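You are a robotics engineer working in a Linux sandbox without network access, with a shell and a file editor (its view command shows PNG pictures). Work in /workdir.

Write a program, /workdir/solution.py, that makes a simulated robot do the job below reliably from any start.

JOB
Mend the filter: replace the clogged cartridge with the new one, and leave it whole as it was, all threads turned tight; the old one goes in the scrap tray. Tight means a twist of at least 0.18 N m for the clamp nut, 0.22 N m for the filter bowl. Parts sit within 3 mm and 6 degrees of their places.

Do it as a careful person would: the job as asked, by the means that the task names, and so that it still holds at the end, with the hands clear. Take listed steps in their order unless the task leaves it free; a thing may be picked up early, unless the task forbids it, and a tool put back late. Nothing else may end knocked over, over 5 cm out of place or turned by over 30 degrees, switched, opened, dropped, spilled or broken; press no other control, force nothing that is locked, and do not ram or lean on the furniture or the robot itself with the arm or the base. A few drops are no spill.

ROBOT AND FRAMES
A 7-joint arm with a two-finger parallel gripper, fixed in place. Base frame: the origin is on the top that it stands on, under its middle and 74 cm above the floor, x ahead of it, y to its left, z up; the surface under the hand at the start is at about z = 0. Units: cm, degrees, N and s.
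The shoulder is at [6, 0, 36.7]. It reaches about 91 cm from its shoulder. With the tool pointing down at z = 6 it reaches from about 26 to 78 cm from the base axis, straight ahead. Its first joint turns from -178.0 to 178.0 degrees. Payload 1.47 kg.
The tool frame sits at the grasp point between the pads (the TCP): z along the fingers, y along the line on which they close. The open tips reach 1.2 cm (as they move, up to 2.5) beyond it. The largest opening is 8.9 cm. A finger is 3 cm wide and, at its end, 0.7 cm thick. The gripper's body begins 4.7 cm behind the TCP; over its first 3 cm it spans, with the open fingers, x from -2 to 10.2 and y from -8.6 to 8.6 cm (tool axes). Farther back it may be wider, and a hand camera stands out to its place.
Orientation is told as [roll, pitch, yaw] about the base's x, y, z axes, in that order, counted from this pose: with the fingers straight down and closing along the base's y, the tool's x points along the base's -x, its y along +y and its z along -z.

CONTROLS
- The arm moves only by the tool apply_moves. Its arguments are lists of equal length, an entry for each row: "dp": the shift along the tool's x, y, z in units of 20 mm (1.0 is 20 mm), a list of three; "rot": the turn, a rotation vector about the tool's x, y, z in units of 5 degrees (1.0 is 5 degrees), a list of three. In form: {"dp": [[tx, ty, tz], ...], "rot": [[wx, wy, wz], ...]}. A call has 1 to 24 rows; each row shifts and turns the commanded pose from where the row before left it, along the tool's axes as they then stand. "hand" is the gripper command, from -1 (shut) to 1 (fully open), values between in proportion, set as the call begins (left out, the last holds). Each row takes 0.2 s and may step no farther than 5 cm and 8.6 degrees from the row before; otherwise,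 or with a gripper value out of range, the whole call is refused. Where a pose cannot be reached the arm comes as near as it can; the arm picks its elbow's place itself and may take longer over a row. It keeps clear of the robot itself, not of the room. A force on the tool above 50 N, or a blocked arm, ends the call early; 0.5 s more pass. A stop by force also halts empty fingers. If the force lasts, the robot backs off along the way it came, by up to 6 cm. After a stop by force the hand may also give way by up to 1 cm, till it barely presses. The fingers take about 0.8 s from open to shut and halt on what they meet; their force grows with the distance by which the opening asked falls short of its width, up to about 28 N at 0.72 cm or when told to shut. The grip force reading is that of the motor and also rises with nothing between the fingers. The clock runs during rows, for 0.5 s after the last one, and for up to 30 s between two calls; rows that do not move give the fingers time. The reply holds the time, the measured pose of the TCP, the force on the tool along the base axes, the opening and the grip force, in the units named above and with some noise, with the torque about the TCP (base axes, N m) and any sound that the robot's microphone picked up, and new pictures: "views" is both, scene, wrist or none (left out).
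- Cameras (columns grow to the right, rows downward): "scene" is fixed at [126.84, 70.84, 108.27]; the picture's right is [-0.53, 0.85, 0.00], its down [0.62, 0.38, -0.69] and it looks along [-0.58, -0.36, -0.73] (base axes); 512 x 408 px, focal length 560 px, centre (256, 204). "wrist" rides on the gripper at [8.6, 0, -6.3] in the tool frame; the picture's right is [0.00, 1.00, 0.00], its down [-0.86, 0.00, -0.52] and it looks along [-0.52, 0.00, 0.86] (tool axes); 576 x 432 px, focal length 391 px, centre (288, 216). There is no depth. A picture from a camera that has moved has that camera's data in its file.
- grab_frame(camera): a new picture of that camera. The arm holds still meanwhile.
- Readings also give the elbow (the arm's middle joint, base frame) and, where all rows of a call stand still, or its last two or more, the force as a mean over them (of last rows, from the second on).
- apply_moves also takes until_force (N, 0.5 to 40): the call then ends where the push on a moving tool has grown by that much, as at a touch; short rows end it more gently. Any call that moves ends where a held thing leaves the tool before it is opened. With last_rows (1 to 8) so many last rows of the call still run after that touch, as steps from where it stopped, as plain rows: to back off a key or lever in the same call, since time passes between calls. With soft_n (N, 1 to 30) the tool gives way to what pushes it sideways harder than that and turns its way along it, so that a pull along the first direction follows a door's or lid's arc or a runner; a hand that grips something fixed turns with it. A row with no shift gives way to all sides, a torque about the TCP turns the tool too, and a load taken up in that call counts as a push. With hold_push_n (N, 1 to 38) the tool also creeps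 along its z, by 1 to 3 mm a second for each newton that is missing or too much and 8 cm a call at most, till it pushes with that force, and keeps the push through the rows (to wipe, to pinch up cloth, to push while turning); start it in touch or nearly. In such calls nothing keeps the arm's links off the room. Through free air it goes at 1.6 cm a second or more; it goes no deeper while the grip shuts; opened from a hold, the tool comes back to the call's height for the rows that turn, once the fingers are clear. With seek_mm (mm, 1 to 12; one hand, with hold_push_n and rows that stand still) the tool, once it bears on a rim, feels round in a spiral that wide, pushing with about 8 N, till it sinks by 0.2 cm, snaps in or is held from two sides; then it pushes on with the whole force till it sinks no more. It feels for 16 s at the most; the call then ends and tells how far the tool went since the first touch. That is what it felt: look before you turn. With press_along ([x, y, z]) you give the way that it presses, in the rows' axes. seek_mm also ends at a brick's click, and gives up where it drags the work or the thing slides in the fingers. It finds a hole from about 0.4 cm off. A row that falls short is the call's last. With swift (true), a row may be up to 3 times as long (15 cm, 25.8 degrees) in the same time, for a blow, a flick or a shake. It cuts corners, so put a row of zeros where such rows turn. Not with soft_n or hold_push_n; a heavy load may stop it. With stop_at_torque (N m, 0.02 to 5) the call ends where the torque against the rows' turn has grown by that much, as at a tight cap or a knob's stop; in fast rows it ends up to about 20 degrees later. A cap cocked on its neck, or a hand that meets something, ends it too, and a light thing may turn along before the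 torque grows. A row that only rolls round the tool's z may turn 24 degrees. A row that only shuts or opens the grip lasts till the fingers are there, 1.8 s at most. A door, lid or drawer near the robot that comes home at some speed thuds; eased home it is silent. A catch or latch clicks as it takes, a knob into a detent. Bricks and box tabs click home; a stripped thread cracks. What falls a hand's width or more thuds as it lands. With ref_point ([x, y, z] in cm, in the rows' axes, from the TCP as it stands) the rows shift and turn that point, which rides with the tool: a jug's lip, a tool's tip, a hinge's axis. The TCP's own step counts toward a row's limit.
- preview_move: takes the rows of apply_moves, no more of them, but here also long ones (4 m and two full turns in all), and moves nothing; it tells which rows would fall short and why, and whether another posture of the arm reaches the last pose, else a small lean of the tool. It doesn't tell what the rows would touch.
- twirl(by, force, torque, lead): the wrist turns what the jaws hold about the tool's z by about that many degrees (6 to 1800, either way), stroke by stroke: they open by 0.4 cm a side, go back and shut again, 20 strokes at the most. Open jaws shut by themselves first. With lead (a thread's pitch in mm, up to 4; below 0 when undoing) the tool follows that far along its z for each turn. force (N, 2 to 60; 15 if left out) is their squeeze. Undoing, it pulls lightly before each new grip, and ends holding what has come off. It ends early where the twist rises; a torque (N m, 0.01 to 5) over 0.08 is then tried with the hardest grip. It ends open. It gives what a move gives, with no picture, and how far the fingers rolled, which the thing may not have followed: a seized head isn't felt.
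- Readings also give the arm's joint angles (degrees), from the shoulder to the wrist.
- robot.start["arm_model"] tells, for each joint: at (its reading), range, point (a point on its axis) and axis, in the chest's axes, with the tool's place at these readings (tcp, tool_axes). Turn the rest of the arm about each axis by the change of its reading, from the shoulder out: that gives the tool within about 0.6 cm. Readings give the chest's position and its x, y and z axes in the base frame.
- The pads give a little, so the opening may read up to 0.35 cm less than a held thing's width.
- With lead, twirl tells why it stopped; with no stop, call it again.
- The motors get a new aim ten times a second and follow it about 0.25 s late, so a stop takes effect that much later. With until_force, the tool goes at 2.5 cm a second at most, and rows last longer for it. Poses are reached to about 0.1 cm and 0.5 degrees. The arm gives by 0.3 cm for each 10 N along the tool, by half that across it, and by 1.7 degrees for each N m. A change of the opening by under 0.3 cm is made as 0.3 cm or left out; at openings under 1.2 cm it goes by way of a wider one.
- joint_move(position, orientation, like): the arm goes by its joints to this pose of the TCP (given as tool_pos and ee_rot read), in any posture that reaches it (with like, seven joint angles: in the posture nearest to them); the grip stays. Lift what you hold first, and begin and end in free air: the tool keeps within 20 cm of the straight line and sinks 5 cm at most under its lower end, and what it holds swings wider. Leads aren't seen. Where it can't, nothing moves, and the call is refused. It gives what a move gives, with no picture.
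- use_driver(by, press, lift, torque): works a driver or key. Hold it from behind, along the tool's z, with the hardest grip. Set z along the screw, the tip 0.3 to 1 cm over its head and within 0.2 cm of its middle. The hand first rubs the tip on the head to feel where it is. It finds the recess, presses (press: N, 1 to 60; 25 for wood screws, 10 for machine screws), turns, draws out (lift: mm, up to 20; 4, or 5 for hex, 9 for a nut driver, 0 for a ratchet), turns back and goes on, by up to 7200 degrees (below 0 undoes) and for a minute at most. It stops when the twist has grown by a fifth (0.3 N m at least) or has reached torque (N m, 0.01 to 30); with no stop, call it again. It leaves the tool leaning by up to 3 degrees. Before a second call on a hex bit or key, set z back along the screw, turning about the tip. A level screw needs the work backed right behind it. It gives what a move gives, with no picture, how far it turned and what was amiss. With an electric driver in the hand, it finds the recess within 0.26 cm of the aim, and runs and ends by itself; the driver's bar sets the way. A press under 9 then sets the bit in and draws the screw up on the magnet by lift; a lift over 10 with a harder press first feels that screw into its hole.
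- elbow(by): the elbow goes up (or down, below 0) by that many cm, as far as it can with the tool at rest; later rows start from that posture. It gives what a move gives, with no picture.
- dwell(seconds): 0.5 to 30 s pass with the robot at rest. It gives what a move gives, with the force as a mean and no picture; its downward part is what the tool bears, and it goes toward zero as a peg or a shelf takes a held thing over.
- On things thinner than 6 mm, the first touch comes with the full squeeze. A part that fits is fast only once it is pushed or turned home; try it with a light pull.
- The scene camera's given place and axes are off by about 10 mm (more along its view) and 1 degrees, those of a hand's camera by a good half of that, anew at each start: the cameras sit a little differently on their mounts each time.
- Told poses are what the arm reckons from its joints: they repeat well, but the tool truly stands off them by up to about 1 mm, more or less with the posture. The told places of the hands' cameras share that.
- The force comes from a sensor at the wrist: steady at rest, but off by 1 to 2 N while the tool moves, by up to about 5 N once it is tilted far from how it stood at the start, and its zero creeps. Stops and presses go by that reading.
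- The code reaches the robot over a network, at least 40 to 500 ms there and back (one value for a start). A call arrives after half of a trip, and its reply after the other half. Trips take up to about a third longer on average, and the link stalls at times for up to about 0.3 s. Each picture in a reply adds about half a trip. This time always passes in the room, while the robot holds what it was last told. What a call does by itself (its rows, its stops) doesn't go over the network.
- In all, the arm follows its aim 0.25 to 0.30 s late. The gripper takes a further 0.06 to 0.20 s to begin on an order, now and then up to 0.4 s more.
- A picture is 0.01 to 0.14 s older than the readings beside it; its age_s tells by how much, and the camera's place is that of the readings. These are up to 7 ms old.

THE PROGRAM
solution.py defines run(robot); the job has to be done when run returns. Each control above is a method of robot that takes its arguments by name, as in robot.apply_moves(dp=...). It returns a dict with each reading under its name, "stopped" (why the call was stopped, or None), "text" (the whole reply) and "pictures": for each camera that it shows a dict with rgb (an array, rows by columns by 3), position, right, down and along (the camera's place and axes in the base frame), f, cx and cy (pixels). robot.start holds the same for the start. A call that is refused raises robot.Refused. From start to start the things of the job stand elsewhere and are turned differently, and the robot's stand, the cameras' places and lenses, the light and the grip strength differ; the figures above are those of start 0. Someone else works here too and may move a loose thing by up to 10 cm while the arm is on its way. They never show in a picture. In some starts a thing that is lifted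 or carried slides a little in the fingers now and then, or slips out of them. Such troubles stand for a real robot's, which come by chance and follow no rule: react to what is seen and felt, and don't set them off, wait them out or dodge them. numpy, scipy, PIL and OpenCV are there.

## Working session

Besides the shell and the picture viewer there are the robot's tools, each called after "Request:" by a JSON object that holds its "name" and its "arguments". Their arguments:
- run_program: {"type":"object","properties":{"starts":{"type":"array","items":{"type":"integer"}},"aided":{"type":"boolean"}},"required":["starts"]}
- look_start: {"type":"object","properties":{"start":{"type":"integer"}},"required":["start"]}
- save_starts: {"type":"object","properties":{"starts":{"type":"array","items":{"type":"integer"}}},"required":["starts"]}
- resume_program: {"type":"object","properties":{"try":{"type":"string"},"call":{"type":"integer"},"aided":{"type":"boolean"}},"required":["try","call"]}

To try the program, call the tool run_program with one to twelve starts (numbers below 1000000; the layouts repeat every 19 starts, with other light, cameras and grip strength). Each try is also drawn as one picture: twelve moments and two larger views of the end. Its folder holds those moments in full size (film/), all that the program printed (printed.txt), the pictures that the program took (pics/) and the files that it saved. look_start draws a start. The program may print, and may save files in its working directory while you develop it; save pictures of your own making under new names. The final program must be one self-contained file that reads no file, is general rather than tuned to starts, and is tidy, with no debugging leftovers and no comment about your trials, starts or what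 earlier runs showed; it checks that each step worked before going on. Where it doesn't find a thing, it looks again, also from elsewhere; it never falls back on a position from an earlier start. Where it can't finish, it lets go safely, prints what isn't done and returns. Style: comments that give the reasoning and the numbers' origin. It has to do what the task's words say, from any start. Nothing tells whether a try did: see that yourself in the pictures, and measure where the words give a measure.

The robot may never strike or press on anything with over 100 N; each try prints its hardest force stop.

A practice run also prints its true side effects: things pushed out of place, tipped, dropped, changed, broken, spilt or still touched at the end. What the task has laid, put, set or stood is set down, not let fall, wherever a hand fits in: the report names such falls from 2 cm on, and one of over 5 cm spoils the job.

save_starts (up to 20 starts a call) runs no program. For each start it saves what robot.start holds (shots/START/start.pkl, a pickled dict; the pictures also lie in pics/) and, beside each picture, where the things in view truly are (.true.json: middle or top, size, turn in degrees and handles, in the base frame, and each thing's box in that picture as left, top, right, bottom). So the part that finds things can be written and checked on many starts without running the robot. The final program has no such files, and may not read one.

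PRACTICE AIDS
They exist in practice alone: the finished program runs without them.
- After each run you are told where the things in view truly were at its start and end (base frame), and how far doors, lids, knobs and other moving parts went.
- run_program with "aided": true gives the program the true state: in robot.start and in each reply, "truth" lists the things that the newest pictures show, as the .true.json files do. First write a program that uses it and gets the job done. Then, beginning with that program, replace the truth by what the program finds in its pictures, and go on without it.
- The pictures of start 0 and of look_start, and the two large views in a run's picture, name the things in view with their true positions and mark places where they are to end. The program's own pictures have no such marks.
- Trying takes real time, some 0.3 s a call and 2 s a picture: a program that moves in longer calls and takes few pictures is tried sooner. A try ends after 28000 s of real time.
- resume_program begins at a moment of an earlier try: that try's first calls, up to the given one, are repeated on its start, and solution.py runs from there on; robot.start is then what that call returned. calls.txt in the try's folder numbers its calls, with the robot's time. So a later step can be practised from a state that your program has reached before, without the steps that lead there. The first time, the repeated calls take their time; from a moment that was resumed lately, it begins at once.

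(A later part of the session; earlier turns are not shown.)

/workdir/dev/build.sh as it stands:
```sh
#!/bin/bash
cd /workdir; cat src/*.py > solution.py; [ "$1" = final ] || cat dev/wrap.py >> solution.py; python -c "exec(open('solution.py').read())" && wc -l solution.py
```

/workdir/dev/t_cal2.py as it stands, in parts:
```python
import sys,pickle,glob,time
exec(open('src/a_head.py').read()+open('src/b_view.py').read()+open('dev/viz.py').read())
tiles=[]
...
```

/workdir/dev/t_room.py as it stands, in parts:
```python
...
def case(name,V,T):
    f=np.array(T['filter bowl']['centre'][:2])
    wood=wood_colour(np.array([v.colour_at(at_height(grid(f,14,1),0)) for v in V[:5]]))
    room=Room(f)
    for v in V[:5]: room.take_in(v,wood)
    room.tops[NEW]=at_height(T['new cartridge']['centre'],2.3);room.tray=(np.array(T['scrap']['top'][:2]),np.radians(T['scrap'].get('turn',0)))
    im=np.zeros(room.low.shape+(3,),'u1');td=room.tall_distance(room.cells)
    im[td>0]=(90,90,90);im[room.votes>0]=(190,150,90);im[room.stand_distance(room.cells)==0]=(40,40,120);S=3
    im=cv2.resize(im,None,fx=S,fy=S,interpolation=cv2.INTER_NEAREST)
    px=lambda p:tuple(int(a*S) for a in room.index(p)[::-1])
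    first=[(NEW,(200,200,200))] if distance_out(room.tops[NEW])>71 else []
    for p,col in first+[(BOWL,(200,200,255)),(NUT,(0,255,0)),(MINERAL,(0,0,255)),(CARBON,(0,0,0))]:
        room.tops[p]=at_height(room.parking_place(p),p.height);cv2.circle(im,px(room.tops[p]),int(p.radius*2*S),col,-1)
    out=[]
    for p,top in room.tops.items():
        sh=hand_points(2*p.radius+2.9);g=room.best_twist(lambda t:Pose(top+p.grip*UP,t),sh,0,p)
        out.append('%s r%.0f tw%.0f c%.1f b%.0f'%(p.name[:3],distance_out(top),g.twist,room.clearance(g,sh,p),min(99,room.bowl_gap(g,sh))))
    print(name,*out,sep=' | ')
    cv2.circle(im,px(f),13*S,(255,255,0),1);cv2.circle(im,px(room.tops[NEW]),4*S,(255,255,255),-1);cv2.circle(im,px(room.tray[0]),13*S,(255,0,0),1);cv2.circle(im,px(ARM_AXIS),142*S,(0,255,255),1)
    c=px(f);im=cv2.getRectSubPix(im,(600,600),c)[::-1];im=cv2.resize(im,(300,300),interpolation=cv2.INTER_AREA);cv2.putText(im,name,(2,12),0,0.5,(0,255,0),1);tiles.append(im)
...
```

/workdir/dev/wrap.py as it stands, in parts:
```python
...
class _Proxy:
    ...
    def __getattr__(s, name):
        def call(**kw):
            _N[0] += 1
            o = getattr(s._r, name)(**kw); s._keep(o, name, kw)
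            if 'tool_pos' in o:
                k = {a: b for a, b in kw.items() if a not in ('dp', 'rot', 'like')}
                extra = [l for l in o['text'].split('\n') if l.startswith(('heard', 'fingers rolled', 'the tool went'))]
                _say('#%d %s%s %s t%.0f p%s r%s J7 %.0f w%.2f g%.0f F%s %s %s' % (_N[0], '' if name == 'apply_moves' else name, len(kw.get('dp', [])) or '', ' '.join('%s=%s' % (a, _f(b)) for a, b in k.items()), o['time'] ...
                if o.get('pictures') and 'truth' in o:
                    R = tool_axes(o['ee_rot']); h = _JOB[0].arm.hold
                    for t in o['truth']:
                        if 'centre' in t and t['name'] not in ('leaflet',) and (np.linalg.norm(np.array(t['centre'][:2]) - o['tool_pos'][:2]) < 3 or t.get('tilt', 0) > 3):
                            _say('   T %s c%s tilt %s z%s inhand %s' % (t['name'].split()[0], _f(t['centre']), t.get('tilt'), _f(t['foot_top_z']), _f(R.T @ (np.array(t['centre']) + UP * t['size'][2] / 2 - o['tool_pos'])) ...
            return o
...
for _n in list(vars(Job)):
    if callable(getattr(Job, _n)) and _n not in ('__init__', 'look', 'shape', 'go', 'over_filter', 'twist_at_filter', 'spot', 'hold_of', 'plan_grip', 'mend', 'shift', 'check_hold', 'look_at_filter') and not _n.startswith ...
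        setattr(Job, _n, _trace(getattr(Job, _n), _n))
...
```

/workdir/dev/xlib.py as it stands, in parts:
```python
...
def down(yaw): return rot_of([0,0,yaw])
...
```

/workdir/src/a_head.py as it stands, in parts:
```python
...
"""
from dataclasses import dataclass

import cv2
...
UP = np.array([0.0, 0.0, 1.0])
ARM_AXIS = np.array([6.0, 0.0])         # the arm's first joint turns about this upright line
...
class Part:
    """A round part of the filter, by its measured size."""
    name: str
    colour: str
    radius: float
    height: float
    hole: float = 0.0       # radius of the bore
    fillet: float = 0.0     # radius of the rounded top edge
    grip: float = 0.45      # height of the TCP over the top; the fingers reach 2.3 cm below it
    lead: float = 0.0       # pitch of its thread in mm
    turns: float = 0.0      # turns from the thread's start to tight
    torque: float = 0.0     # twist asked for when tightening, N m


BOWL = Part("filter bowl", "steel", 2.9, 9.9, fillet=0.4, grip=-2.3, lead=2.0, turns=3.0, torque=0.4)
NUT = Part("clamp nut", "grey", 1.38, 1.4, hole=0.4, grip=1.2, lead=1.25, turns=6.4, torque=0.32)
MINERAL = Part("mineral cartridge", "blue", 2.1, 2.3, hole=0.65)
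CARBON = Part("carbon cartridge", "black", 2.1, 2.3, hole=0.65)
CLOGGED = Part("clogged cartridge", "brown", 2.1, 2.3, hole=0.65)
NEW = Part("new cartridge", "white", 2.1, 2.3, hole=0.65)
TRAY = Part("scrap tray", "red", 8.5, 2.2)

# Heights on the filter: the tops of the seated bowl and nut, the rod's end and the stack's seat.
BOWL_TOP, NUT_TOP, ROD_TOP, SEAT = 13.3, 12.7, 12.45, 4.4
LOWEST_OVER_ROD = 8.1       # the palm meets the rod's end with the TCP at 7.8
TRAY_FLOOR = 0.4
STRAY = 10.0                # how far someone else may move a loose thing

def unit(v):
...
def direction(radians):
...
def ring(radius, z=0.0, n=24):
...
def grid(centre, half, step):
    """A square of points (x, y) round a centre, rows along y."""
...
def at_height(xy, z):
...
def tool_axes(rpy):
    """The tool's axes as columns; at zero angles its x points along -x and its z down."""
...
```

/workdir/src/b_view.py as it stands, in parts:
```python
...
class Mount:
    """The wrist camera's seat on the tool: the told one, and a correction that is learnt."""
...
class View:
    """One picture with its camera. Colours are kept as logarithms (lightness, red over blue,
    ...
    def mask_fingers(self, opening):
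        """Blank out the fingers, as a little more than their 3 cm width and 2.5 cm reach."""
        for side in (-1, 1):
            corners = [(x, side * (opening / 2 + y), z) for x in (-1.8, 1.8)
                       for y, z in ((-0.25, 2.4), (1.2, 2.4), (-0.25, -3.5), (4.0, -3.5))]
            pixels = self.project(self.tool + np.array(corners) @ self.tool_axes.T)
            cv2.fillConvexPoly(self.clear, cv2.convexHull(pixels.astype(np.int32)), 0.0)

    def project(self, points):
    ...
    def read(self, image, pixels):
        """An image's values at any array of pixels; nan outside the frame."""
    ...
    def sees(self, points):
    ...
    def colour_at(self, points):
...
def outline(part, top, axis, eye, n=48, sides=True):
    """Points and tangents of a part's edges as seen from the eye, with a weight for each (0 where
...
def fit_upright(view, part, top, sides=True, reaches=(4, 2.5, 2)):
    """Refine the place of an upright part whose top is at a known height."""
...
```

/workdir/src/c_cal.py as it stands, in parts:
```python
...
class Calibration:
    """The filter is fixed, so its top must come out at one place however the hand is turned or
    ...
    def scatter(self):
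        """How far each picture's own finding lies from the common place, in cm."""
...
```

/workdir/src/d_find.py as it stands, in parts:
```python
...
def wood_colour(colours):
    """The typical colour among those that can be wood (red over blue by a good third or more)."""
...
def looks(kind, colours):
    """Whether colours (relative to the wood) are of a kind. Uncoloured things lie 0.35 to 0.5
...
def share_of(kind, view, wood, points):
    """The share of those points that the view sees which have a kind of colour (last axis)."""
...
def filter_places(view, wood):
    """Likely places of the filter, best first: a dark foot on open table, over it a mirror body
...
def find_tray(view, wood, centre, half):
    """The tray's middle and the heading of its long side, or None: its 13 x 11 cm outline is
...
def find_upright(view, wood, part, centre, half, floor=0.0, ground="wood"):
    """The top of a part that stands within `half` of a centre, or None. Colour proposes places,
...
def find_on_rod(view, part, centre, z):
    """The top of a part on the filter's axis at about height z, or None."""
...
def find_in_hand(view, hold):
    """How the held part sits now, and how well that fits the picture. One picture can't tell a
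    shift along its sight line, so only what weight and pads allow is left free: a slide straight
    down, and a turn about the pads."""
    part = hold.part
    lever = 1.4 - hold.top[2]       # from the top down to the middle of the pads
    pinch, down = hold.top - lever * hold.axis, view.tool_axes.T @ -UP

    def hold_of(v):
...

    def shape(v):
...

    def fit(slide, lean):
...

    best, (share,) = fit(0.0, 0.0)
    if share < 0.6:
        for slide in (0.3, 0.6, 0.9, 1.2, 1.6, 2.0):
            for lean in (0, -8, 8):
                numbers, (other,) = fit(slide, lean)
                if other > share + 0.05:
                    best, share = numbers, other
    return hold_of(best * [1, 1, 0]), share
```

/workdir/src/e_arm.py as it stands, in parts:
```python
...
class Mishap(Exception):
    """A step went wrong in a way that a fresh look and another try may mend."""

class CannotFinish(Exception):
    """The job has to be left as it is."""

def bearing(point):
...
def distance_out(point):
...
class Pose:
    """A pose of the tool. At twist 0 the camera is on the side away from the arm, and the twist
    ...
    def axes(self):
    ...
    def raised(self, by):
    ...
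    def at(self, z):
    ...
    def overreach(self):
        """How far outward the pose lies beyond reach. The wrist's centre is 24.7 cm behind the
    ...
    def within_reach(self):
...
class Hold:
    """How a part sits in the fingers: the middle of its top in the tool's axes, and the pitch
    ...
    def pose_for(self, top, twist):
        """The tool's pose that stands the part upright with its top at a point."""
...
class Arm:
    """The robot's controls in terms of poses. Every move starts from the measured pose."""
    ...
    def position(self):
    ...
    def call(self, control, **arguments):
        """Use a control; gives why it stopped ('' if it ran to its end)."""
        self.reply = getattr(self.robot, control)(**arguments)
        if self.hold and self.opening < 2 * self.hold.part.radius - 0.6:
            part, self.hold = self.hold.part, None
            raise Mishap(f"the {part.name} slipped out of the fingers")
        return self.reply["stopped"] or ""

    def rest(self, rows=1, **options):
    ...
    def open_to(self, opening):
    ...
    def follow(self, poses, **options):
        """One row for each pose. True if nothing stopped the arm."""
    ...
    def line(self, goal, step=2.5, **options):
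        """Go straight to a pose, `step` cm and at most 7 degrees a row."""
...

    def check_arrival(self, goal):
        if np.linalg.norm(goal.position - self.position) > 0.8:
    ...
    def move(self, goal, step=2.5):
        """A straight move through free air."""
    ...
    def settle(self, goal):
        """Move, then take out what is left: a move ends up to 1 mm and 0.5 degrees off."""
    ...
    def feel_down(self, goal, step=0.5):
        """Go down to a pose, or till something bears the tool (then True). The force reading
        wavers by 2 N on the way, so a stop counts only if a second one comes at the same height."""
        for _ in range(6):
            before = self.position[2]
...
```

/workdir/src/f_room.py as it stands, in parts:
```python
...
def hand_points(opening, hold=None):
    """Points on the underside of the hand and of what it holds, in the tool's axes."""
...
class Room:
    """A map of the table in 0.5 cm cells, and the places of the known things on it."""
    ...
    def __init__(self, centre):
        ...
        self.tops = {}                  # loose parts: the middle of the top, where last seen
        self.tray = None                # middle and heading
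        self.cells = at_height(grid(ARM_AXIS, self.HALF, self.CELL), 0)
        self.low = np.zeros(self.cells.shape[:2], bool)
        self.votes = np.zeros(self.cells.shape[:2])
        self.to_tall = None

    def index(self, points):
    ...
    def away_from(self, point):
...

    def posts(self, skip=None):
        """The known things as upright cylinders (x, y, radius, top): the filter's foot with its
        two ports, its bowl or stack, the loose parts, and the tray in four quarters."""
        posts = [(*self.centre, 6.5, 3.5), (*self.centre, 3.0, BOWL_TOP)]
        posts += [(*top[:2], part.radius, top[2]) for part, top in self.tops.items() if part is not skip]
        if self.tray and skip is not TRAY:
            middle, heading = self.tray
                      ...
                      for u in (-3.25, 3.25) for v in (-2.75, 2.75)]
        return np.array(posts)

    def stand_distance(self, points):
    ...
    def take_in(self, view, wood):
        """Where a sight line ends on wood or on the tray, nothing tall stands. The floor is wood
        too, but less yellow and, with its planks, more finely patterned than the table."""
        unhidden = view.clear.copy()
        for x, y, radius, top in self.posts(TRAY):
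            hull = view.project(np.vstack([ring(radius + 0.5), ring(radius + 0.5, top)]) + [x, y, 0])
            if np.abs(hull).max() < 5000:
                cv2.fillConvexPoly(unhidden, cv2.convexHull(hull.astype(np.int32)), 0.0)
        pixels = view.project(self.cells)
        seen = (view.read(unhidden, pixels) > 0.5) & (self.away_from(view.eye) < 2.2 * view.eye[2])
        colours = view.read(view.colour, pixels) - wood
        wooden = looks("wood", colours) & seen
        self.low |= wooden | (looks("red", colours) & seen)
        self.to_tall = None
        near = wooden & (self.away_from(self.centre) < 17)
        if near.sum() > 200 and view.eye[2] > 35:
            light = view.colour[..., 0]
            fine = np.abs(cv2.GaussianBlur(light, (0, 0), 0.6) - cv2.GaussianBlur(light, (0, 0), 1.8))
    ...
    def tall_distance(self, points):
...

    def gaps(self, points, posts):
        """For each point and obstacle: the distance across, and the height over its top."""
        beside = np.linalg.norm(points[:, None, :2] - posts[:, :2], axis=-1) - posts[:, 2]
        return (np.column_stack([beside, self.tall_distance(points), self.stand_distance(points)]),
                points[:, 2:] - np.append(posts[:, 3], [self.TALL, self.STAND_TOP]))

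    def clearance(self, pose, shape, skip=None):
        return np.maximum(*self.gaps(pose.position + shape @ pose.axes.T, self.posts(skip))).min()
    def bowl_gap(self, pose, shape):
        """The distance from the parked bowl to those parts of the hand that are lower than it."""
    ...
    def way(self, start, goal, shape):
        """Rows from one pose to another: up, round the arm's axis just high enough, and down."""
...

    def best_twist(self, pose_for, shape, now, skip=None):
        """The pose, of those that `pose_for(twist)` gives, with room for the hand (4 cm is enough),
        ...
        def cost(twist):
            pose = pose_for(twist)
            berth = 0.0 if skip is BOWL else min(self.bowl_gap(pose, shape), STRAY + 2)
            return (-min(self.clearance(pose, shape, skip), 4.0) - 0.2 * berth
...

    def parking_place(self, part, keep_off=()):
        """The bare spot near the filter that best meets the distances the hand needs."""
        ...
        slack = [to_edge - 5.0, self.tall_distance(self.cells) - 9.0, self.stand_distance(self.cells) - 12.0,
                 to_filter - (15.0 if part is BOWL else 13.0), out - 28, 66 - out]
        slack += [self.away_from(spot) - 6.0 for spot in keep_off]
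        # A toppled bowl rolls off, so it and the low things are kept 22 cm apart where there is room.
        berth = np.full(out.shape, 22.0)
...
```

```bash
cd /workdir && python - <<'E'
def sub(p,*pairs):
    s=open(p).read()
    for a,b in pairs:
        assert a in s,(p,a[:60]); s=s.replace(a,b)
    open(p,'w').write(s)
sub('src/a_head.py',
('from dataclasses import dataclass\n','from contextlib import suppress\nfrom copy import copy\nfrom dataclasses import dataclass\n'),
('''    torque: float = 0.0     # twist asked for when tightening, N m
''','''    torque: float = 0.0     # twist to tighten with, N m: two thirds more than the job asks for
'''),
('turns=3.0, torque=0.4)','turns=3.0, torque=0.37)'),('turns=6.4, torque=0.32)','turns=6.4, torque=0.30)'),
('''TRAY = Part("scrap tray", "red", 8.5, 2.2)
''','''TRAY = Part("scrap tray", "red", 8.5, 2.2)
FILTER = Part("filter's foot", "black", 6.5, 3.5)       # with its ports; it is screwed to the table
'''),
('''STRAY = 10.0 ''','''STROKE = 250.0              # one turn of the hand, well inside the last joint's 350 degrees
STRAY = 10.0 '''))
sub('src/d_find.py',
('''    best, (share,) = fit(0.0, 0.0)
    if share < 0.6:
        for slide in (0.3, 0.6, 0.9, 1.2, 1.6, 2.0):
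            for lean in (0, -8, 8):
                numbers, (other,) = fit(slide, lean)
                if other > share + 0.05:
                    best, share = numbers, other
''','''    # Much of the outline stays on some edge when the part slides, so slides are always tried.
    best, (share,) = fit(0.0, 0.0)
    for lean in (0, -8, 8):
        for slide in (0.3, 0.6, 0.9, 1.2, 1.6, 2.0):
            numbers, (other,) = fit(slide, lean)
            if other > share + 0.04:
                best, share = numbers, other
        if share > 0.6:
            break
'''))
sub('src/e_arm.py',
('''class CannotFinish(Exception):''','''class Crowded(Mishap):
    """The parked bowl stands where the hand has to go."""


class CannotFinish(Exception):'''),
('''        self.reply = getattr(self.robot, control)(**arguments)
''','''        try:
            self.reply = getattr(self.robot, control)(**arguments)
        except self.robot.Refused as refusal:
            raise Mishap(f"a move was refused: {refusal}") from refusal
'''),
('''    def check_arrival(self, goal):''','''    def roll(self, by, rise=0.0, **options):
        """Turn about the tool's own axis, clockwise as seen from above; gives why it stopped."""
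        count = int(np.ceil(abs(by) / 15))
        return self.call("apply_moves", dp=[[0, 0, -rise / 2 / count]] * count,
                         rot=[[0, 0, by / 5 / count]] * count, **options)

    def comes_up(self):
        """Pull lightly: True if the held thing follows. What is fast stops the hand within 0.4 cm."""
        return self.line(self.pose.raised(0.9), 0.1, until_force=9)

    def check_arrival(self, goal):'''),
('''        """Go down to a pose, or till something bears the tool (then True). The force reading
        wavers by 2 N on the way, so a stop counts only if a second one comes at the same height."""
''','''        """Lower the held thing to a pose, or till something bears it (then True). It may only
        have brushed an edge, so a stop counts when a second one comes at the same height."""
'''))
sub('src/f_room.py',
('''        self.votes = np.zeros(self.cells.shape[:2])
        self.to_tall = None
''','''        self.littered = np.zeros_like(self.low)         # last seen with something unknown on it
        self.votes = np.zeros(self.cells.shape[:2])     # above 0: table rather than floor
        self.to_tall = self.to_litter = None
'''),
('''    def posts(self, skip=None):''','''    def posts(self, skip=()):'''),
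('''        posts = [(*self.centre, 6.5, 3.5), (*self.centre, 3.0, BOWL_TOP)]
        posts += [(*top[:2], part.radius, top[2]) for part, top in self.tops.items() if part is not skip]
        if self.tray and skip is not TRAY:''','''        posts = [(*top[:2], part.radius, top[2]) for part, top in self.tops.items() if part not in skip]
        if FILTER not in skip:
            posts += [(*self.centre, FILTER.radius, FILTER.height), (*self.centre, BOWL.radius, BOWL_TOP)]
        if self.tray and TRAY not in skip:'''),
('''        return np.array(posts)
''','''        return np.reshape(posts, (-1, 4))
'''),
('''        unhidden = view.clear.copy()
        for x, y, radius, top in self.posts(TRAY):
            hull = view.project(np.vstack([ring(radius + 0.5), ring(radius + 0.5, top)]) + [x, y, 0])
            if np.abs(hull).max() < 5000:
                cv2.fillConvexPoly(unhidden, cv2.convexHull(hull.astype(np.int32)), 0.0)
        pixels = view.project(self.cells)
        seen = (view.read(unhidden, pixels) > 0.5) & (self.away_from(view.eye) < 2.2 * view.eye[2])
        colours = view.read(view.colour, pixels) - wood
        wooden = looks("wood", colours) & seen
        self.low |= wooden | (looks("red", colours) & seen)
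        self.to_tall = None
''','''        pixels = view.project(self.cells)
        in_view = view.sees(self.cells) & (self.away_from(view.eye) < 2.2 * view.eye[2])
        seen = in_view & view.without(self.posts()).sees(self.cells)
        colours = view.read(view.colour, pixels) - wood
        wooden = looks("wood", colours) & seen
        self.low |= wooden | (looks("red", colours) & seen)
        self.littered[in_view] = (seen & ~wooden)[in_view]
        self.to_tall = self.to_litter = None
'''),
('''    def gaps(self, points, posts):''','''    def litter_distance(self, points):
        """To the nearest thing, 2 cm wide or more, that isn't where anything is known to be."""
        if self.to_litter is None:
            litter = ndimage.binary_opening(self.littered, np.ones((4, 4)))
            self.to_litter = ndimage.distance_transform_edt(~litter) * self.CELL
        return self.to_litter[self.index(points)]

    def gaps(self, points, posts):'''),
('''        return (np.column_stack([beside, self.tall_distance(points), self.stand_distance(points)]),
                points[:, 2:] - np.append(posts[:, 3], [self.TALL, self.STAND_TOP]))

    def clearance(self, pose, shape, skip=None):''','''        others = [self.tall_distance(points), self.stand_distance(points), self.litter_distance(points)]
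        return (np.column_stack([beside, *others]),
                points[:, 2:] - np.append(posts[:, 3], [self.TALL, self.STAND_TOP, NEW.height]))

    def clearance(self, pose, shape, skip=()):'''),
('''now, skip=None):''','''now, skip=()):'''),
('''0.0 if skip is BOWL else''','''0.0 if BOWL in skip else'''),
('''                 to_filter - (15.0 if part is BOWL else 13.0), out - 28, 66 - out]
        slack += [self.away_from(spot) - 6.0 for spot in keep_off]
''','''                 self.litter_distance(self.cells) - 6.5, to_filter - (15.0 if part is BOWL else 13.0),
                 out - 28, 66 - out]
        slack += [self.away_from(spot) - 6.0 for spot in self.bad_spots]
'''),
('''def parking_place(self, part, keep_off=()):''','''def parking_place(self, part):'''),
('''        self.tray = None                # middle and heading
''','''        self.tray = None                # middle and heading
        self.bad_spots = []             # where a part could not be set down
'''))
sub('src/b_view.py',
('''            pixels = self.project(self.tool + np.array(corners) @ self.tool_axes.T)
            cv2.fillConvexPoly(self.clear, cv2.convexHull(pixels.astype(np.int32)), 0.0)
''','''            self.blank(self.tool + np.array(corners) @ self.tool_axes.T)

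    def blank(self, points, margin=1):
        """Mark the picture as hidden within the hull of those points that lie before the camera."""
        points = points[(points - self.eye) @ self.axes[:, 2] > 1.0]
        if len(points) > 2:
            hull = cv2.convexHull(self.project(points).astype(np.int32))
            cv2.fillConvexPoly(self.clear, hull, 0.0)
            cv2.polylines(self.clear, [hull], True, 0.0, margin)

    def without(self, posts):
        """A copy with upright cylinders (x, y, radius, top) blanked out."""
        other = copy(self)
        other.clear = self.clear.copy()
        for x, y, radius, top in posts:
            other.blank(np.vstack([ring(radius + 0.5), ring(radius + 0.5, top)]) + [x, y, 0])
        return other
'''))
E
cat > src/g_job.py <<'E'

# ---------------------------------------------------------------------------------------------
# The job
# ---------------------------------------------------------------------------------------------

def grip_pose(part, top, twist, pitch=0.0):
    """The pose that puts the pads' middle (1.4 cm past the TCP) on an upright part's axis. A
    pitched hand stays higher, as the fingertips' corners then dip towards the table."""
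    pinch = top + (part.grip - 1.4 + 1.2 * abs(np.sin(np.radians(pitch)))) * UP
    return Pose(pinch - 1.4 * Pose(pinch, twist, pitch).axes[:, 2], twist, pitch)


def open_width(part):
    """An opening that leaves 1.4 cm on each side of a part."""
    return 2 * part.radius + 2.9


def release_width(part):
    """An opening that leaves 0.8 cm on each side of a part."""
    return 2 * part.radius + 1.6


class Job:
    def __init__(self, robot):
        self.arm, self.mount = Arm(robot), Mount(robot.start)
        self.calibration = self.room = self.wood = None
        self.fitted = {BOWL: BOWL_TOP, NUT: NUT_TOP}    # what is on the filter, by its top's height
        self.undone = {CLOGGED, NEW}                    # what is not yet where it has to end

    # ---- looking and getting about ----

    def look(self):
        self.arm.rest(views="wrist")
        view, hold = View(self.arm.reply, "wrist", self.mount), self.arm.hold
        if hold:
            top, axis = view.tool + view.tool_axes @ hold.top, view.tool_axes @ hold.axis
            view.blank(outline(hold.part, top, axis, view.eye)[0], 12)
        return view

    def shape(self):
        return hand_points(self.arm.opening, self.arm.hold)

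    def go(self, goal):
        goal = goal.within_reach()
        self.arm.follow(self.room.way(self.arm.pose, goal, self.shape()))
        self.arm.check_arrival(goal)

    def over_filter(self, z, twist):
        return Pose(at_height(self.room.centre, z), twist)

    def twist_at_filter(self):
        """A twist for working on the filter, with room for the hand at its lowest."""
        return self.room.best_twist(lambda twist: self.over_filter(LOWEST_OVER_ROD, twist),
                                    hand_points(open_width(NEW)), self.arm.pose.twist, [FILTER]).twist

    # ---- getting to know the place ----

    def find_filter(self):
        """Go over the filter, as the scene camera or else the wrist camera shows it. At 38 cm
        the fingers clear the leaflet even where a joint move dips."""
        self.arm.open_to(8.9)
        self.arm.move(self.arm.pose.at(max(38.0, self.arm.position[2])))
        for twist in (None, 0.0, 110.0, -110.0):
            if twist is not None:
                self.arm.move(Pose(self.arm.position, twist))
            self.arm.rest(views="both")
            for view in (View(self.arm.reply, "scene"), View(self.arm.reply, "wrist", self.mount)):
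                wood = wood_colour(view.colour_at(at_height(grid(ARM_AXIS, 70, 2), 0)))
                for place in filter_places(view, wood)[:2]:
                    self.calibration = Calibration(self.mount, place)
                    with suppress(Mishap):
                        # Elbow up and over the line to the hand: the posture with most room.
                        self.arm.call("joint_move", position=[*place, 38.0],
                                      orientation=[0, 0, bearing(place) % 360 - 180],
                                      like=[bearing(place), 0, 0, 105, 0, 75, 0])
                        # The scene camera's pose is off by enough to shift a place by 5 cm.
                        if self.calibration.add(self.look(), BOWL, BOWL_TOP, 8.0):
                            return
        raise CannotFinish("the filter was not found")

    def survey(self):
        """Look round from over the filter: that calibrates the camera and maps the table."""
        self.find_filter()
        views = [self.calibration.sights[0][0]]
        for twist in (65.0, 130.0, -65.0, -130.0):
            self.arm.move(Pose(at_height(self.calibration.centre, 37.0), twist))
            views.append(self.look())
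            self.calibration.add(views[-1], BOWL, BOWL_TOP, 3.0)
        # Near views, some off to the side, tell a shift of the camera from a turn of it.
        for twist, aside in ((-110.0, (0, 0)), (-10.0, (-3, 3)), (-10.0, (2.5, -3.5)), (75.0, (0, 0))):
            pose = Pose(at_height(self.calibration.centre, 20.0), twist)
            self.arm.move(Pose(pose.position + pose.axes @ [*aside, 0], twist))
            self.calibration.add(self.look(), BOWL, BOWL_TOP, 2.0)
        if np.sum(self.calibration.scatter() < 0.25) < 6:
            raise CannotFinish("the pictures of the filter do not agree on its place")
        centre = self.calibration.centre
        self.room = Room(centre)
        self.wood = wood_colour(np.array([v.colour_at(at_height(grid(centre, 14, 1), 0)) for v in views]))
        for view in views:
            view.seat()
            self.room.take_in(view, self.wood)
        self.room.tray = self.search(TRAY, views)
        self.room.tops[NEW] = self.search(NEW, views)

    def spot(self, thing, view, centre, half):
        """Find the tray or a loose part within `half` of a centre. The other known things are
        blanked out, so that none is taken for it; the bowl's top may show in front of low ones."""
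        if thing is TRAY:
            return find_tray(view, self.wood, centre, half + 9)
        others = self.room.posts([thing])
        return find_upright(view.without(others[others[:, 3] > thing.height - 3]), self.wood, thing, centre, half)

    def search(self, thing, views=()):
        """Find the tray or a loose part anywhere: in the views given, and then in new ones from
        over the filter and from farther along the table."""
        centre = self.room.centre
        for view in views:
            found = self.spot(thing, view, centre, 45)
            if found is not None:
                return found
        for aside in (0.0, 25.0, -25.0):
            out = direction(np.radians(bearing(centre) + aside)) * distance_out(centre)
            for twist in (0.0, 120.0, -120.0):
                self.go(Pose(at_height(ARM_AXIS + out, 37.0), twist))
                view = self.look()
                self.room.take_in(view, self.wood)
                found = self.spot(thing, view, view.tool, 40)
                if found is not None:
                    return found
        raise CannotFinish(f"the {thing.name} was not found")

    def locate(self, part):
        """Go over a loose part and see it from there, wherever it has got to."""
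        for _ in range(4):
            top = self.room.tops[part]
            self.go(self.plan_grip(part, top).at(top[2] + 15))
            view = self.look()
            seen = self.spot(part, view, top, STRAY + 4)
            if seen is not None:
                self.room.tops[part] = seen
                self.room.take_in(view, self.wood)
                return
            self.room.tops[part] = self.search(part)
        raise CannotFinish(f"the {part.name} is not where it seems to be")

    def bowl_stayed(self, pose, shape):
        """Before the hand goes low where the parked bowl may have been moved to, look for the
        bowl, from high enough to see its top. False if it stands elsewhere now."""
        gap = self.room.bowl_gap(pose, shape)
        if gap < 0.8:
            raise Crowded("the bowl stands in the hand's way")
        if gap > STRAY:
            return True
        before = self.room.tops[BOWL]
        self.go(pose.at(24.0))
        if self.spot(BOWL, self.look(), before, 1.0) is None:
            self.locate(BOWL)
        return np.linalg.norm(self.room.tops[BOWL] - before) < 1.0

    # ---- taking a part from the table ----

    def plan_grip(self, part, top):
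        """An upright grip with room for the hand; for a far part, the least pitch that reaches."""
        if grip_pose(part, top, 0.0).overreach() <= 0:
            return self.room.best_twist(lambda twist: grip_pose(part, top, twist),
                                        hand_points(open_width(part)), self.arm.pose.twist, [part])
        poses = [grip_pose(part, top, 0.0, pitch) for pitch in np.arange(5.0, 46.0, 5.0)]
        return next((pose for pose in poses if pose.overreach() <= 0), poses[-1])

    def pick(self, part):
        """Grip a part on the table and lift it. It is looked at from above, from just over it
        and between the fingers, since it may be moved at any time."""
        self.arm.open_to(open_width(part))
        for _ in range(10):
            self.locate(part)
            grip = self.plan_grip(part, self.room.tops[part])
            if grip.overreach() > 0.8:
                raise CannotFinish(f"the {part.name} is out of reach")
            if (part is BOWL or self.bowl_stayed(grip, self.shape())) and self.close_in(part, grip):
                return
        raise CannotFinish(f"the {part.name} could not be picked up")

    def close_in(self, part, grip):
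        # Two looks in a row have to agree, with the fingertips 2.7 cm over the part.
        top = self.room.tops[part]
        self.go(grip.at(self.arm.position[2]))
        for count in range(4):
            self.arm.move(grip.at(top[2] + 5.0))
            view = self.look()
            before, top = top, self.spot(part, view, top, 7)
            if top is None:
                return False
            self.room.tops[part] = top
            self.room.take_in(view, self.wood)
            if np.linalg.norm(top - before) > 1.5:
                return False
            grip = grip_pose(part, top, grip.twist, grip.pitch)
            if count and np.linalg.norm(top - before) < 0.15:
                break
        else:
            return False
        self.arm.move(grip.at(top[2] + 4.0))
        if self.arm.line(grip, 1.0, until_force=5):
            self.arm.settle(grip)
            seen, share = fit_upright(self.look(), part, top, reaches=(10, 5, 2.5))
            if share > 0.4 and np.linalg.norm(seen - top) < 0.3:
                if self.shut_on(part, top):
                    del self.room.tops[part]
                    self.arm.move(self.arm.pose.raised(3.0), 1.0)
                    return True
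                self.arm.open_to(open_width(part))
        self.arm.move(self.arm.pose.at(top[2] + 5.0), 1.0)
        return False

    def shut_on(self, part, top):
        """Shut the fingers on an upright part; True if they stop at its width (the pads give 0.35 cm)."""
        self.arm.rest(3, hand=-1.0)
        if not -0.4 < self.arm.opening - 2 * part.radius < 0.25:
            return False
        pose = self.arm.pose
        offset = pose.axes.T @ (top - pose.position)
        self.arm.hold = Hold(part, offset * [1, 0, 1], pose.pitch if abs(pose.pitch) > 2 else 0.0)
        return True

    def check_hold(self):
        """Look at the held part and follow it if it has slid. Gives the view."""
        view = self.look()
        hold, share = find_in_hand(view, self.arm.hold)
        if share > 0.45:
            # A lean within the fit's own scatter is left alone.
            lean = hold.lean if abs(hold.lean - self.arm.hold.lean) > 5 else self.arm.hold.lean
            moved = np.linalg.norm(hold.top - self.arm.hold.top) > 0.2 or lean == hold.lean
            self.arm.hold = Hold(hold.part, hold.top if moved else self.arm.hold.top, lean)
        return view

    # ---- setting a part down ----

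    def pose_to_set(self, top, skip=()):
        """The pose that stands the held part at a point, with room for the hand to open."""
        hold = self.arm.hold
        if abs(hold.lean) > 4:
            return hold.pose_for(top, 0.0)
        return self.room.best_twist(lambda twist: hold.pose_for(top, twist),
                                    hand_points(open_width(hold.part)), self.arm.pose.twist, skip)

    def set_down(self, top, twist):
        """Lower the held part till the ground bears it, let go and rise clear of it."""
        part = self.arm.hold.part
        goal = self.arm.hold.pose_for(top, twist)
        self.arm.move(goal.raised(3.0), 1.5)
        borne = self.arm.feel_down(goal.raised(0.5)) or self.arm.feel_down(goal.raised(-0.8), 0.12)
        if not borne or self.arm.position[2] > goal.position[2] + 1.2:
            self.arm.move(goal.raised(4.0), 1.0)
            self.room.bad_spots.append(top)
            raise Mishap(f"the {part.name} met no ground at the height expected")
        self.arm.open_to(release_width(part))
        self.arm.move(self.arm.pose.at(top[2] + 5.0), 1.5)

    def park(self):
        """Stand the held part on a spot that is seen to be bare."""
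        part = self.arm.hold.part
        for _ in range(6):
            top = at_height(self.room.parking_place(part), part.height)
            pose = self.pose_to_set(top)
            if self.bowl_stayed(pose, hand_points(release_width(part))):
                self.go(pose.raised(4.5))
                self.room.take_in(self.check_hold(), self.wood)
                if self.room.litter_distance(top) > part.radius + 2:
                    break
        self.set_down(top, pose.twist)
        seen = self.spot(part, self.look(), top, 5)
        self.room.tops[part] = top if seen is None else seen

    def scrap(self):
        """Lay the held cartridge in the tray, looking at the tray again on the way down."""
        part = self.arm.hold.part
        for height in (13.0, 5.0, 5.0, 5.0, 5.0, 5.0):
            middle = self.room.tray[0]
            # Up to 2 cm off the middle still leaves the fingers room: towards the easier reach.
            out = distance_out(middle)
            top = at_height(middle + unit(middle - ARM_AXIS) * np.clip(np.clip(out, 23, 69) - out, -2, 2),
                            TRAY_FLOOR + part.height)
            pose = self.pose_to_set(top, [TRAY])
            if not self.bowl_stayed(pose, hand_points(release_width(part))):
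                continue
            self.go(pose.raised(height))
            view = self.check_hold()
            tray = self.spot(TRAY, view, middle, STRAY + 2)
            self.room.tray = tray or self.search(TRAY)
            self.room.take_in(view, self.wood)
            if tray and height < 6 and np.linalg.norm(tray[0] - middle) < 1.0:
                break
        else:
            raise Mishap("the tray is not where it seemed to be")
        self.set_down(top, pose.twist)
        self.arm.open_to(8.9)
        for rise in (6.0, 5.0):
            self.arm.move(self.arm.pose.raised(rise))
            if find_upright(self.look(), self.wood, part, top, 3, TRAY_FLOOR, "red") is not None:
                self.undone.remove(part)
                return
        print(f"The {part.name} was set down in the tray, but is not seen there")

    # ---- taking the filter apart ----

    def look_at_filter(self):
        shape = hand_points(open_width(NEW))
        self.bowl_stayed(self.over_filter(LOWEST_OVER_ROD, self.twist_at_filter()), shape)
        self.go(self.over_filter(18.0, self.twist_at_filter()))
        return self.look()

    def top_cartridge(self, z):
        """Which cartridge lies uppermost, by the colour of its face at height z."""
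        face = at_height(self.room.centre, z) + ring(1.6)
        view = self.look_at_filter()
        for twist in (90.0, -90.0, 0.0):
            shares = {p: share_of(p.colour, view, self.wood, face) for p in (MINERAL, CARBON, CLOGGED)}
            part = max(shares, key=shares.get)
            if shares[part] > 0.4 and find_on_rod(view, part, self.room.centre, z) is not None:
                return part
            self.go(self.over_filter(20.0, twist))
            view = self.look()
        raise CannotFinish("the stack is not as the leaflet shows it")

    def grip_on_filter(self, part, twist):
        return self.over_filter(max(self.fitted[part] + part.grip, LOWEST_OVER_ROD), twist)

    def take_off(self, part):
        """Take a part off the filter, unscrewing it if it has a thread, and lift it clear."""
        self.arm.open_to(open_width(part))
        view = self.look_at_filter()
        grip = self.grip_on_filter(part, self.arm.pose.twist)
        self.arm.settle(grip.at(max(17.0, grip.position[2] + 2.5)))
        if not self.arm.line(grip, 1.0, until_force=5):
            raise Mishap(f"something is in the way of the {part.name}")
        self.arm.settle(grip)
        if part is NUT and self.fitted[NUT] == NUT_TOP:
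            # Seen from this near, the nut pins down the camera's seat for the small parts.
            self.calibration.add(view, NUT, NUT_TOP, 1.0)
            self.calibration.add(self.look(), NUT, NUT_TOP, 0.7)
        self.undone.add(part)
        if part.lead:
            self.unscrew(part)
        else:
            self.grip_fitted(part)
        del self.fitted[part]
        self.check_hold()
        self.lift_clear()

    def grip_fitted(self, part):
        if not self.shut_on(part, at_height(self.room.centre, self.fitted[part])):
            raise Mishap(f"the {part.name} was not gripped")

    def wind_back(self, part, twist):
        """Turn the open hand round a threaded part, and centre it there afresh."""
        self.arm.open_to(release_width(part))
        if abs(twist - self.arm.pose.twist) > 30:
            self.arm.roll(twist - self.arm.pose.twist)
        self.arm.settle(self.grip_on_filter(part, twist))

    def unscrew(self, part):
        """Undo a thread stroke by stroke till a light pull lifts the part. Twirl, with its harder
        grip, only breaks it loose: it would let go of a part that has just come off."""
        tight = self.fitted[part] in (BOWL_TOP, NUT_TOP)
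        rise = part.lead / 10 * STROKE / 360
        for _ in range(int(part.turns * 360 / STROKE) + 6):
            if tight:
                self.arm.call("twirl", by=-150, force=40, lead=-part.lead)
            self.wind_back(part, STROKE / 2)
            self.grip_fitted(part)
            tight = bool(self.arm.roll(-STROKE, rise, stop_at_torque=part.torque))
            if not tight:
                self.fitted[part] += rise
                if self.arm.comes_up():
                    return
        raise CannotFinish(f"the {part.name} does not come off")

    def lift_clear(self):
        """Lift the held part till its foot is 3 cm over the stack, allowing for any slide."""
        for _ in range(3):
            hold = self.arm.hold
            clear = hold.pose_for(at_height(self.room.centre, NUT_TOP + 3.0 + hold.part.height), 0.0).position[2]
            if self.arm.position[2] > clear - 0.6:
                return
            self.arm.move(self.arm.pose.at(clear), 1.0)
            self.check_hold()

    # ---- putting it together ----

    def line_up(self, foot, twist):
        """Hold the part upright on the filter's axis with its foot at a height."""
        top = at_height(self.room.centre, foot + self.arm.hold.part.height)
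        self.go(self.arm.hold.pose_for(top + 1.5 * UP, twist))
        self.check_hold()
        self.arm.settle(self.arm.hold.pose_for(top, twist))

    def check_seated(self, part, z):
        """Draw the hand back and see that the part lies at its height, to within the 0.3 cm that
        one picture can tell and the 0.3 cm that it may be off."""
        self.arm.open_to(open_width(part))
        self.arm.move(self.arm.pose.at(18.0), 1.5)
        for swing in (0.0, 60.0, 60.0):
            self.arm.move(self.over_filter(18.0, self.arm.pose.twist - np.copysign(swing, self.arm.pose.twist)))
            top = find_on_rod(self.look(), part, self.room.centre, z)
            if top is not None and abs(top[2] - z) < (0.3 if part is BOWL else 0.55):
                self.fitted[part] = z
                self.undone.remove(part)
                return
        raise Mishap(f"the {part.name} is not seen on its seat")

    def slide_on(self, z):
        """Slide the held cartridge down the rod till its top is at z."""
        part = self.arm.hold.part
        self.bowl_stayed(self.over_filter(LOWEST_OVER_ROD, self.twist_at_filter()), hand_points(open_width(part)))
        self.line_up(ROD_TOP + 1.0, self.twist_at_filter())
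        goal = self.arm.hold.pose_for(at_height(self.room.centre, z), self.arm.pose.twist)
        lowest = max(goal.position[2] - 0.5, LOWEST_OVER_ROD - 0.1)
        for _ in range(3):
            if not self.arm.feel_down(self.arm.pose.at(max(goal.position[2] + 0.5, lowest))):
                self.arm.feel_down(self.arm.pose.at(lowest), 0.12)
            if self.arm.position[2] - goal.position[2] < 1.2:
                return self.check_seated(part, z)
            # It bears on the rod's end or shoulder: feel round for the bore.
            self.arm.rest(3, hold_push_n=6, seek_mm=4)
        raise Mishap(f"the {part.name} does not go on the rod")

    def start_thread(self, z):
        """Set the held nut or bowl on its thread and turn it in till a light pull shows it caught."""
        part = self.arm.hold.part
        start = at_height(self.room.centre, z + part.turns * part.lead / 10)
        self.line_up((NUT_TOP if part is BOWL else ROD_TOP) + 1.0, -135.0)
        for attempt in range(3):
            goal = self.arm.hold.pose_for(start, self.arm.pose.twist)
            if not self.arm.feel_down(self.arm.pose.at(goal.position[2] + 0.7)):
                self.arm.feel_down(self.arm.pose.at(goal.position[2] - 0.6), 0.12)
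            if attempt or self.arm.position[2] - goal.position[2] > 0.2:
                self.arm.rest(3, hold_push_n=6, seek_mm=3)
            if abs(self.arm.position[2] - goal.position[2]) > 1.0:
                break
            self.arm.call("apply_moves", dp=[[0, 0, 0]] * 20, rot=[[0, 0, 0]] * 2 + [[0, 0, 3]] * 18, hold_push_n=5)
            if not self.arm.comes_up():
                self.fitted[part] = start[2] - 0.75 * part.lead / 10
                return
            self.arm.settle(self.arm.hold.pose_for(start + UP, -135.0))
        raise Mishap(f"the {part.name} does not catch on its thread")

    def tighten(self, part):
        """Turn on in small steps; True once the wrist, at rest, bears the part's torque."""
        zero = self.arm.reply["wrist_torque"][2]
        self.grip_fitted(part)
        for _ in range(24):
            self.arm.roll(2.0)
            if self.arm.reply["wrist_torque"][2] - zero >= part.torque:
                return True
        return False

    def screw_on(self, z):
        """Screw the held nut or bowl on and turn it tight, with its top at z."""
        part = self.arm.hold.part
        self.start_thread(z)
        self.wind_back(part, 0.0)
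        for _ in range(8):
            seated = "rose" in self.arm.call("twirl", by=900, force=30, torque=0.25, lead=part.lead)
            rolled = self.arm.reply["fingers rolled"]
            self.fitted[part] = max(z, self.fitted[part] - rolled / 360 * part.lead / 10)
            self.wind_back(part, 0.0)
            if seated and self.tighten(part):
                return self.check_seated(part, z)
            self.arm.open_to(release_width(part))
        raise Mishap(f"the {part.name} does not come tight")

    # ---- the whole ----

    def recover(self, part, seat):
        """After a mishap, get the hand empty and clear, and learn where the part has got to."""
        at_filter = np.linalg.norm(self.arm.position[:2] - self.room.centre) < 3
        if self.arm.hold and not (at_filter and part in self.fitted):
            if at_filter:
                self.lift_clear()
            return self.park()
        lost_at = self.arm.position
        self.arm.open_to(open_width(part))
        self.arm.move(self.arm.pose.at(max(lost_at[2] + 2, 18.0)), 1.5)
        if part in self.room.tops:
            return
        view = self.look_at_filter()
        self.fitted.pop(part, None)
        for z in np.arange(seat, seat + 1.0 if part.lead else ROD_TOP + part.height + 0.5, 0.6):
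            top = find_on_rod(view, part, self.room.centre, z)
            if top is not None and share_of(part.colour, view, self.wood, top + ring(0.7 * part.radius)) > 0.3:
                self.fitted[part] = top[2]
                return
        self.room.tops[part] = at_height(lost_at, part.height)

    def shift(self, part, seat, deliver):
        """Take a part from wherever it is and deliver it; `seat` is its top's height on the filter."""
        trouble = None
        for _ in range(7):
            try:
                if trouble:
                    self.recover(part, seat)
                if isinstance(trouble, Crowded):
                    self.shift(BOWL, BOWL_TOP, self.park)
                trouble = None
                if part in self.fitted:
                    self.take_off(part)
                else:
                    self.pick(part)
                if abs(self.arm.hold.lean) < 4 or deliver == self.park:
                    return deliver()
                self.park()     # held aslant: stand it down within easy reach and take it afresh
            except Mishap as mishap:
                print(f"Trying again: {mishap}")
                trouble = mishap
        raise CannotFinish(f"the {part.name} could not be put in its place")

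    def mend(self):
        self.survey()
        # A far cartridge is fetched first: if that fails, the filter is still whole.
        if grip_pose(NEW, self.room.tops[NEW], 0.0).overreach() > 0:
            self.shift(NEW, SEAT + NEW.height, self.park)
        self.shift(BOWL, BOWL_TOP, self.park)
        self.shift(NUT, NUT_TOP, self.park)
        sound = []
        for level in (3, 2, 1):
            z = SEAT + level * NEW.height
            part = self.top_cartridge(z)
            self.fitted[part] = z
            if part is CLOGGED:
                break
            self.shift(part, z, self.park)
            sound.insert(0, (part, z))
        else:
            raise CannotFinish("no clogged cartridge was found")
        self.shift(CLOGGED, z, self.scrap)
        for part, seat in [(NEW, z)] + sound:
            self.shift(part, seat, lambda: self.slide_on(seat))
        for part, seat in ((NUT, NUT_TOP), (BOWL, BOWL_TOP)):
            self.shift(part, seat, lambda: self.screw_on(seat))

    def withdraw(self):
        """Leave with the hand empty and clear: what is still held is stood on the table, or
        failing that on whatever lies under it."""
        with suppress(Mishap, CannotFinish):
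            if self.arm.hold and self.arm.hold.part not in self.fitted:
                self.lift_clear()
                self.park()
        with suppress(Mishap):
            if self.arm.hold and self.arm.hold.part not in self.fitted:
                self.arm.feel_down(self.arm.pose.at(2.0))
            self.arm.open_to(max(self.arm.opening, open_width(NEW)) + 1.5)
            self.arm.move(self.arm.pose.at(max(self.arm.position[2], 30.0)).within_reach(), 1.5)


def run(robot):
    job = Job(robot)
    try:
        job.mend()
    except (Mishap, CannotFinish) as trouble:
        print(f"Stopped: {trouble}")
    job.withdraw()
    if job.undone:
        print("Not done, or not confirmed:", ", ".join(sorted(part.name for part in job.undone)))
E
sed -i "s/'spot', 'hold_of', 'plan_grip'/'spot', 'grip_on_filter', 'pose_to_set', 'grip_fitted', 'wind_back', 'plan_grip'/" dev/wrap.py
sed -i "s/o\['grasp_force'\], _f(o\['contact_force'\]),/o['grasp_force'], _f(o['contact_force']) + ' M%.2f' % o['wrist_torque'][2],/" dev/wrap.py
python - <<'E'
import pickle
L=pickle.load(open('/workdir/runs/019_start5/log.pkl','rb'))
print([(k,v) for d in L if d['n']==33 for k,v in d.items() if 'roll' in k or 'strok' in k])
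E
sed -i 's/room.best_twist(lambda t:Pose(top+p.grip\*UP,t),sh,0,p)/room.best_twist(lambda t:Pose(top+p.grip*UP,t),sh,0,[p])/; s/room.clearance(g,sh,p)/room.clearance(g,sh,[p])/; s/get(.turn.,0)/get("yaw",0)/; s/^    im=cv2.resize(im,None,fx=S/    im[room.litter_distance(room.cells)==0]=(120,0,120)\n&/' dev/t_room.py; dev/build.sh
```

```text
[('fingers rolled', -921.0), ('strokes', 7)]
1523 solution.py
```

```bash
cd /workdir && cat > dev/sub.py <<'E'
def sub(p,*pairs):
    s=open('/workdir/'+p).read()
    for a,b in pairs:
        assert s.count(a)==1,(p,s.count(a),a[:70]); s=s.replace(a,b)
    open('/workdir/'+p,'w').write(s)
E
python - <<'E'
exec(open('/workdir/dev/sub.py').read())
sub('src/g_job.py',
('''        for _ in range(6):
            top = at_height(self.room.parking_place(part), part.height)''','''        for attempt in range(6):
            top = at_height(self.room.parking_place(part), part.height)'''),
('''                if self.room.litter_distance(top) > part.radius + 2:
                    break
''','''                # Where spot after spot looks taken, glare is likelier: the touch then decides.
                if self.room.litter_distance(top) > part.radius + 2 or attempt > 2:
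                    break
        else:
            raise Mishap(f"no spot was found for the {part.name}")
'''),
('''        view = self.look_at_filter()
        self.fitted.pop(part, None)
        for z in np.arange(seat, seat + 1.0 if part.lead else ROD_TOP + part.height + 0.5, 0.6):
            top = find_on_rod(view, part, self.room.centre, z)
            if top is not None and share_of(part.colour, view, self.wood, top + ring(0.7 * part.radius)) > 0.3:
                self.fitted[part] = top[2]
                return
''','''        if at_filter or part in self.fitted:
            view = self.look_at_filter()
            self.fitted.pop(part, None)
            for z in np.arange(seat, seat + 1.3 if part.lead else ROD_TOP + part.height + 0.5, 0.6):
                top = find_on_rod(view, part, self.room.centre, z)
                if top is not None and share_of(part.colour, view, self.wood, top + ring(0.7 * part.radius)) > 0.3:
                    self.fitted[part] = top[2]
                    return
'''))
E
dev/build.sh; python dev/t_room.py 019 | cut -c1-150
```

```text
1527 solution.py
0 | new r45 tw0 c2.9 b18 | fil r64 tw-30 c5.0 b2 | cla r54 tw30 c3.3 b20 | min r36 tw15 c3.7 b18 | car r47 tw-15 c3.2 b27
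1 | new r64 tw-15 c4.0 b18 | fil r46 tw0 c4.7 b2 | cla r65 tw0 c4.8 b15 | min r58 tw-15 c1.9 b19 | car r66 tw-105 c2.5 b26
11 | new r46 tw-45 c1.1 b16 | fil r36 tw0 c4.5 b2 | cla r64 tw30 c3.8 b19 | min r34 tw-75 c5.1 b14 | car r55 tw45 c2.0 b18
14 | new r38 tw60 c1.5 b15 | fil r56 tw45 c4.5 b2 | cla r54 tw0 c3.7 b6 | min r34 tw105 c1.7 b11 | car r47 tw30 c2.3 b10
15 | new r57 tw30 c1.4 b20 | fil r42 tw0 c5.2 b2 | cla r64 tw0 c4.0 b16 | min r65 tw0 c4.0 b22 | car r38 tw60 c2.0 b7
2 | new r25 tw-60 c0.0 b8 | fil r36 tw0 c4.9 b2 | cla r53 tw0 c3.8 b21 | min r45 tw-15 c3.0 b21 | car r30 tw0 c3.8 b11
3 | new r67 tw0 c0.5 b22 | fil r47 tw0 c5.0 b2 | cla r66 tw-15 c3.8 b12 | min r44 tw30 c1.4 b3 | car r67 tw45 c1.7 b20
4 | new r63 tw0 c1.4 b19 | fil r37 tw-75 c4.1 b2 | cla r51 tw-45 c3.8 b15 | min r63 tw-90 c3.4 b15 | car r65 tw-45 c4.0 b21
5 | new r55 tw-45 c1.4 b11 | fil r63 tw0 c5.1 b2 | cla r48 tw0 c3.5 b17 | min r62 tw30 c3.4 b3 | car r36 tw-60 c3.5 b38
6 | new r61 tw30 c1.4 b22 | fil r31 tw-60 c5.2 b2 | cla r56 tw0 c3.2 b19 | min r64 tw-30 c3.3 b26 | car r47 tw-45 c3.9 b12
8 | new r68 tw15 c1.5 b15 | fil r49 tw0 c4.7 b2 | cla r64 tw0 c3.8 b20 | min r41 tw-75 c3.3 b7 | car r30 tw-90 c4.2 b12
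9 | new r65 tw15 c1.6 b14 | fil r61 tw0 c5.2 b2 | cla r48 tw30 c3.8 b20 | min r39 tw0 c3.8 b26 | car r41 tw0 c2.0 b7
```

View /tmp/m.png

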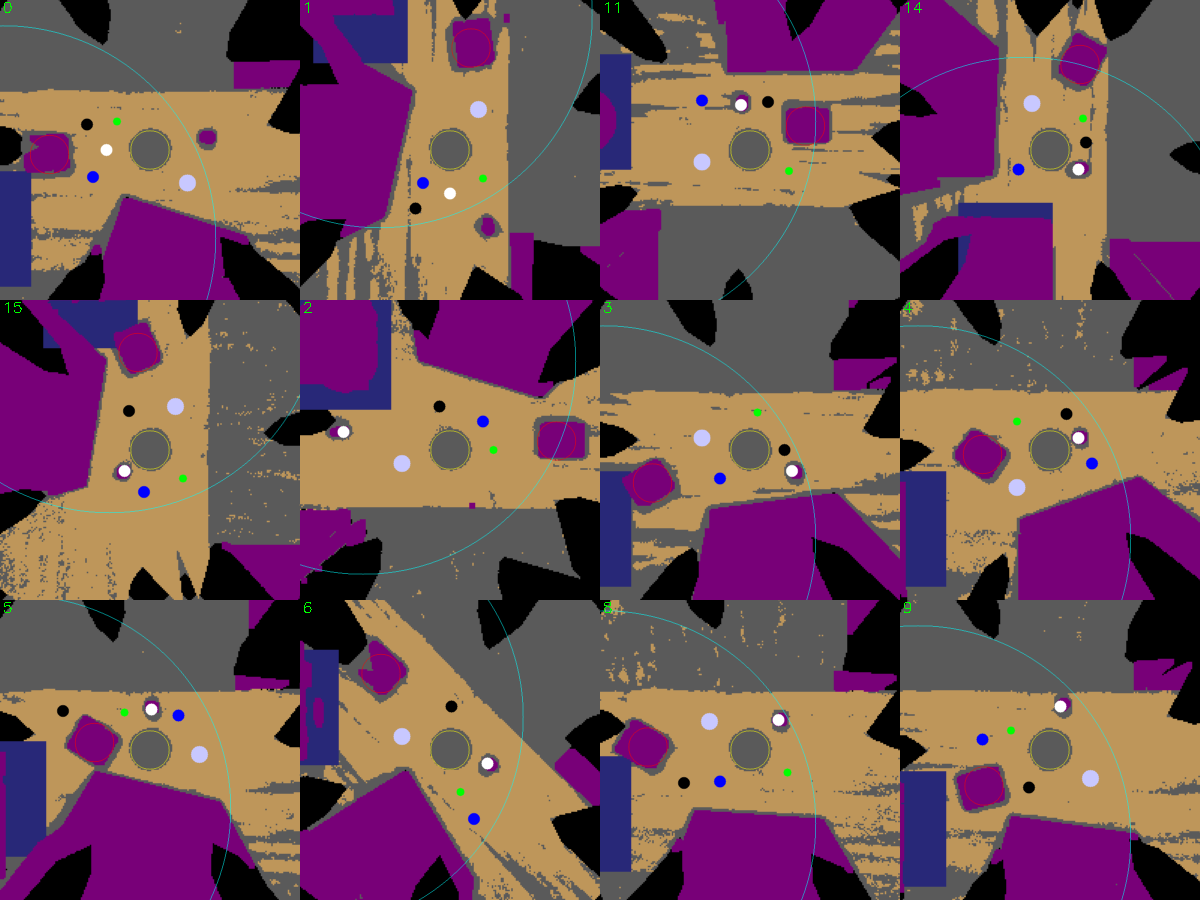

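```bash
cd /workdir && python - <<'E'
exec(open('/workdir/dev/sub.py').read())
sub('src/g_job.py',
('''        self.room.tops[NEW] = self.search(NEW, views)
''','''        self.room.tops[NEW] = self.search(NEW, views)
        for view in views:      # once more, now that these two are known and no longer litter
            self.room.take_in(view, self.wood)
'''))
E
dev/build.sh
```

```text
1529 solution.py
```

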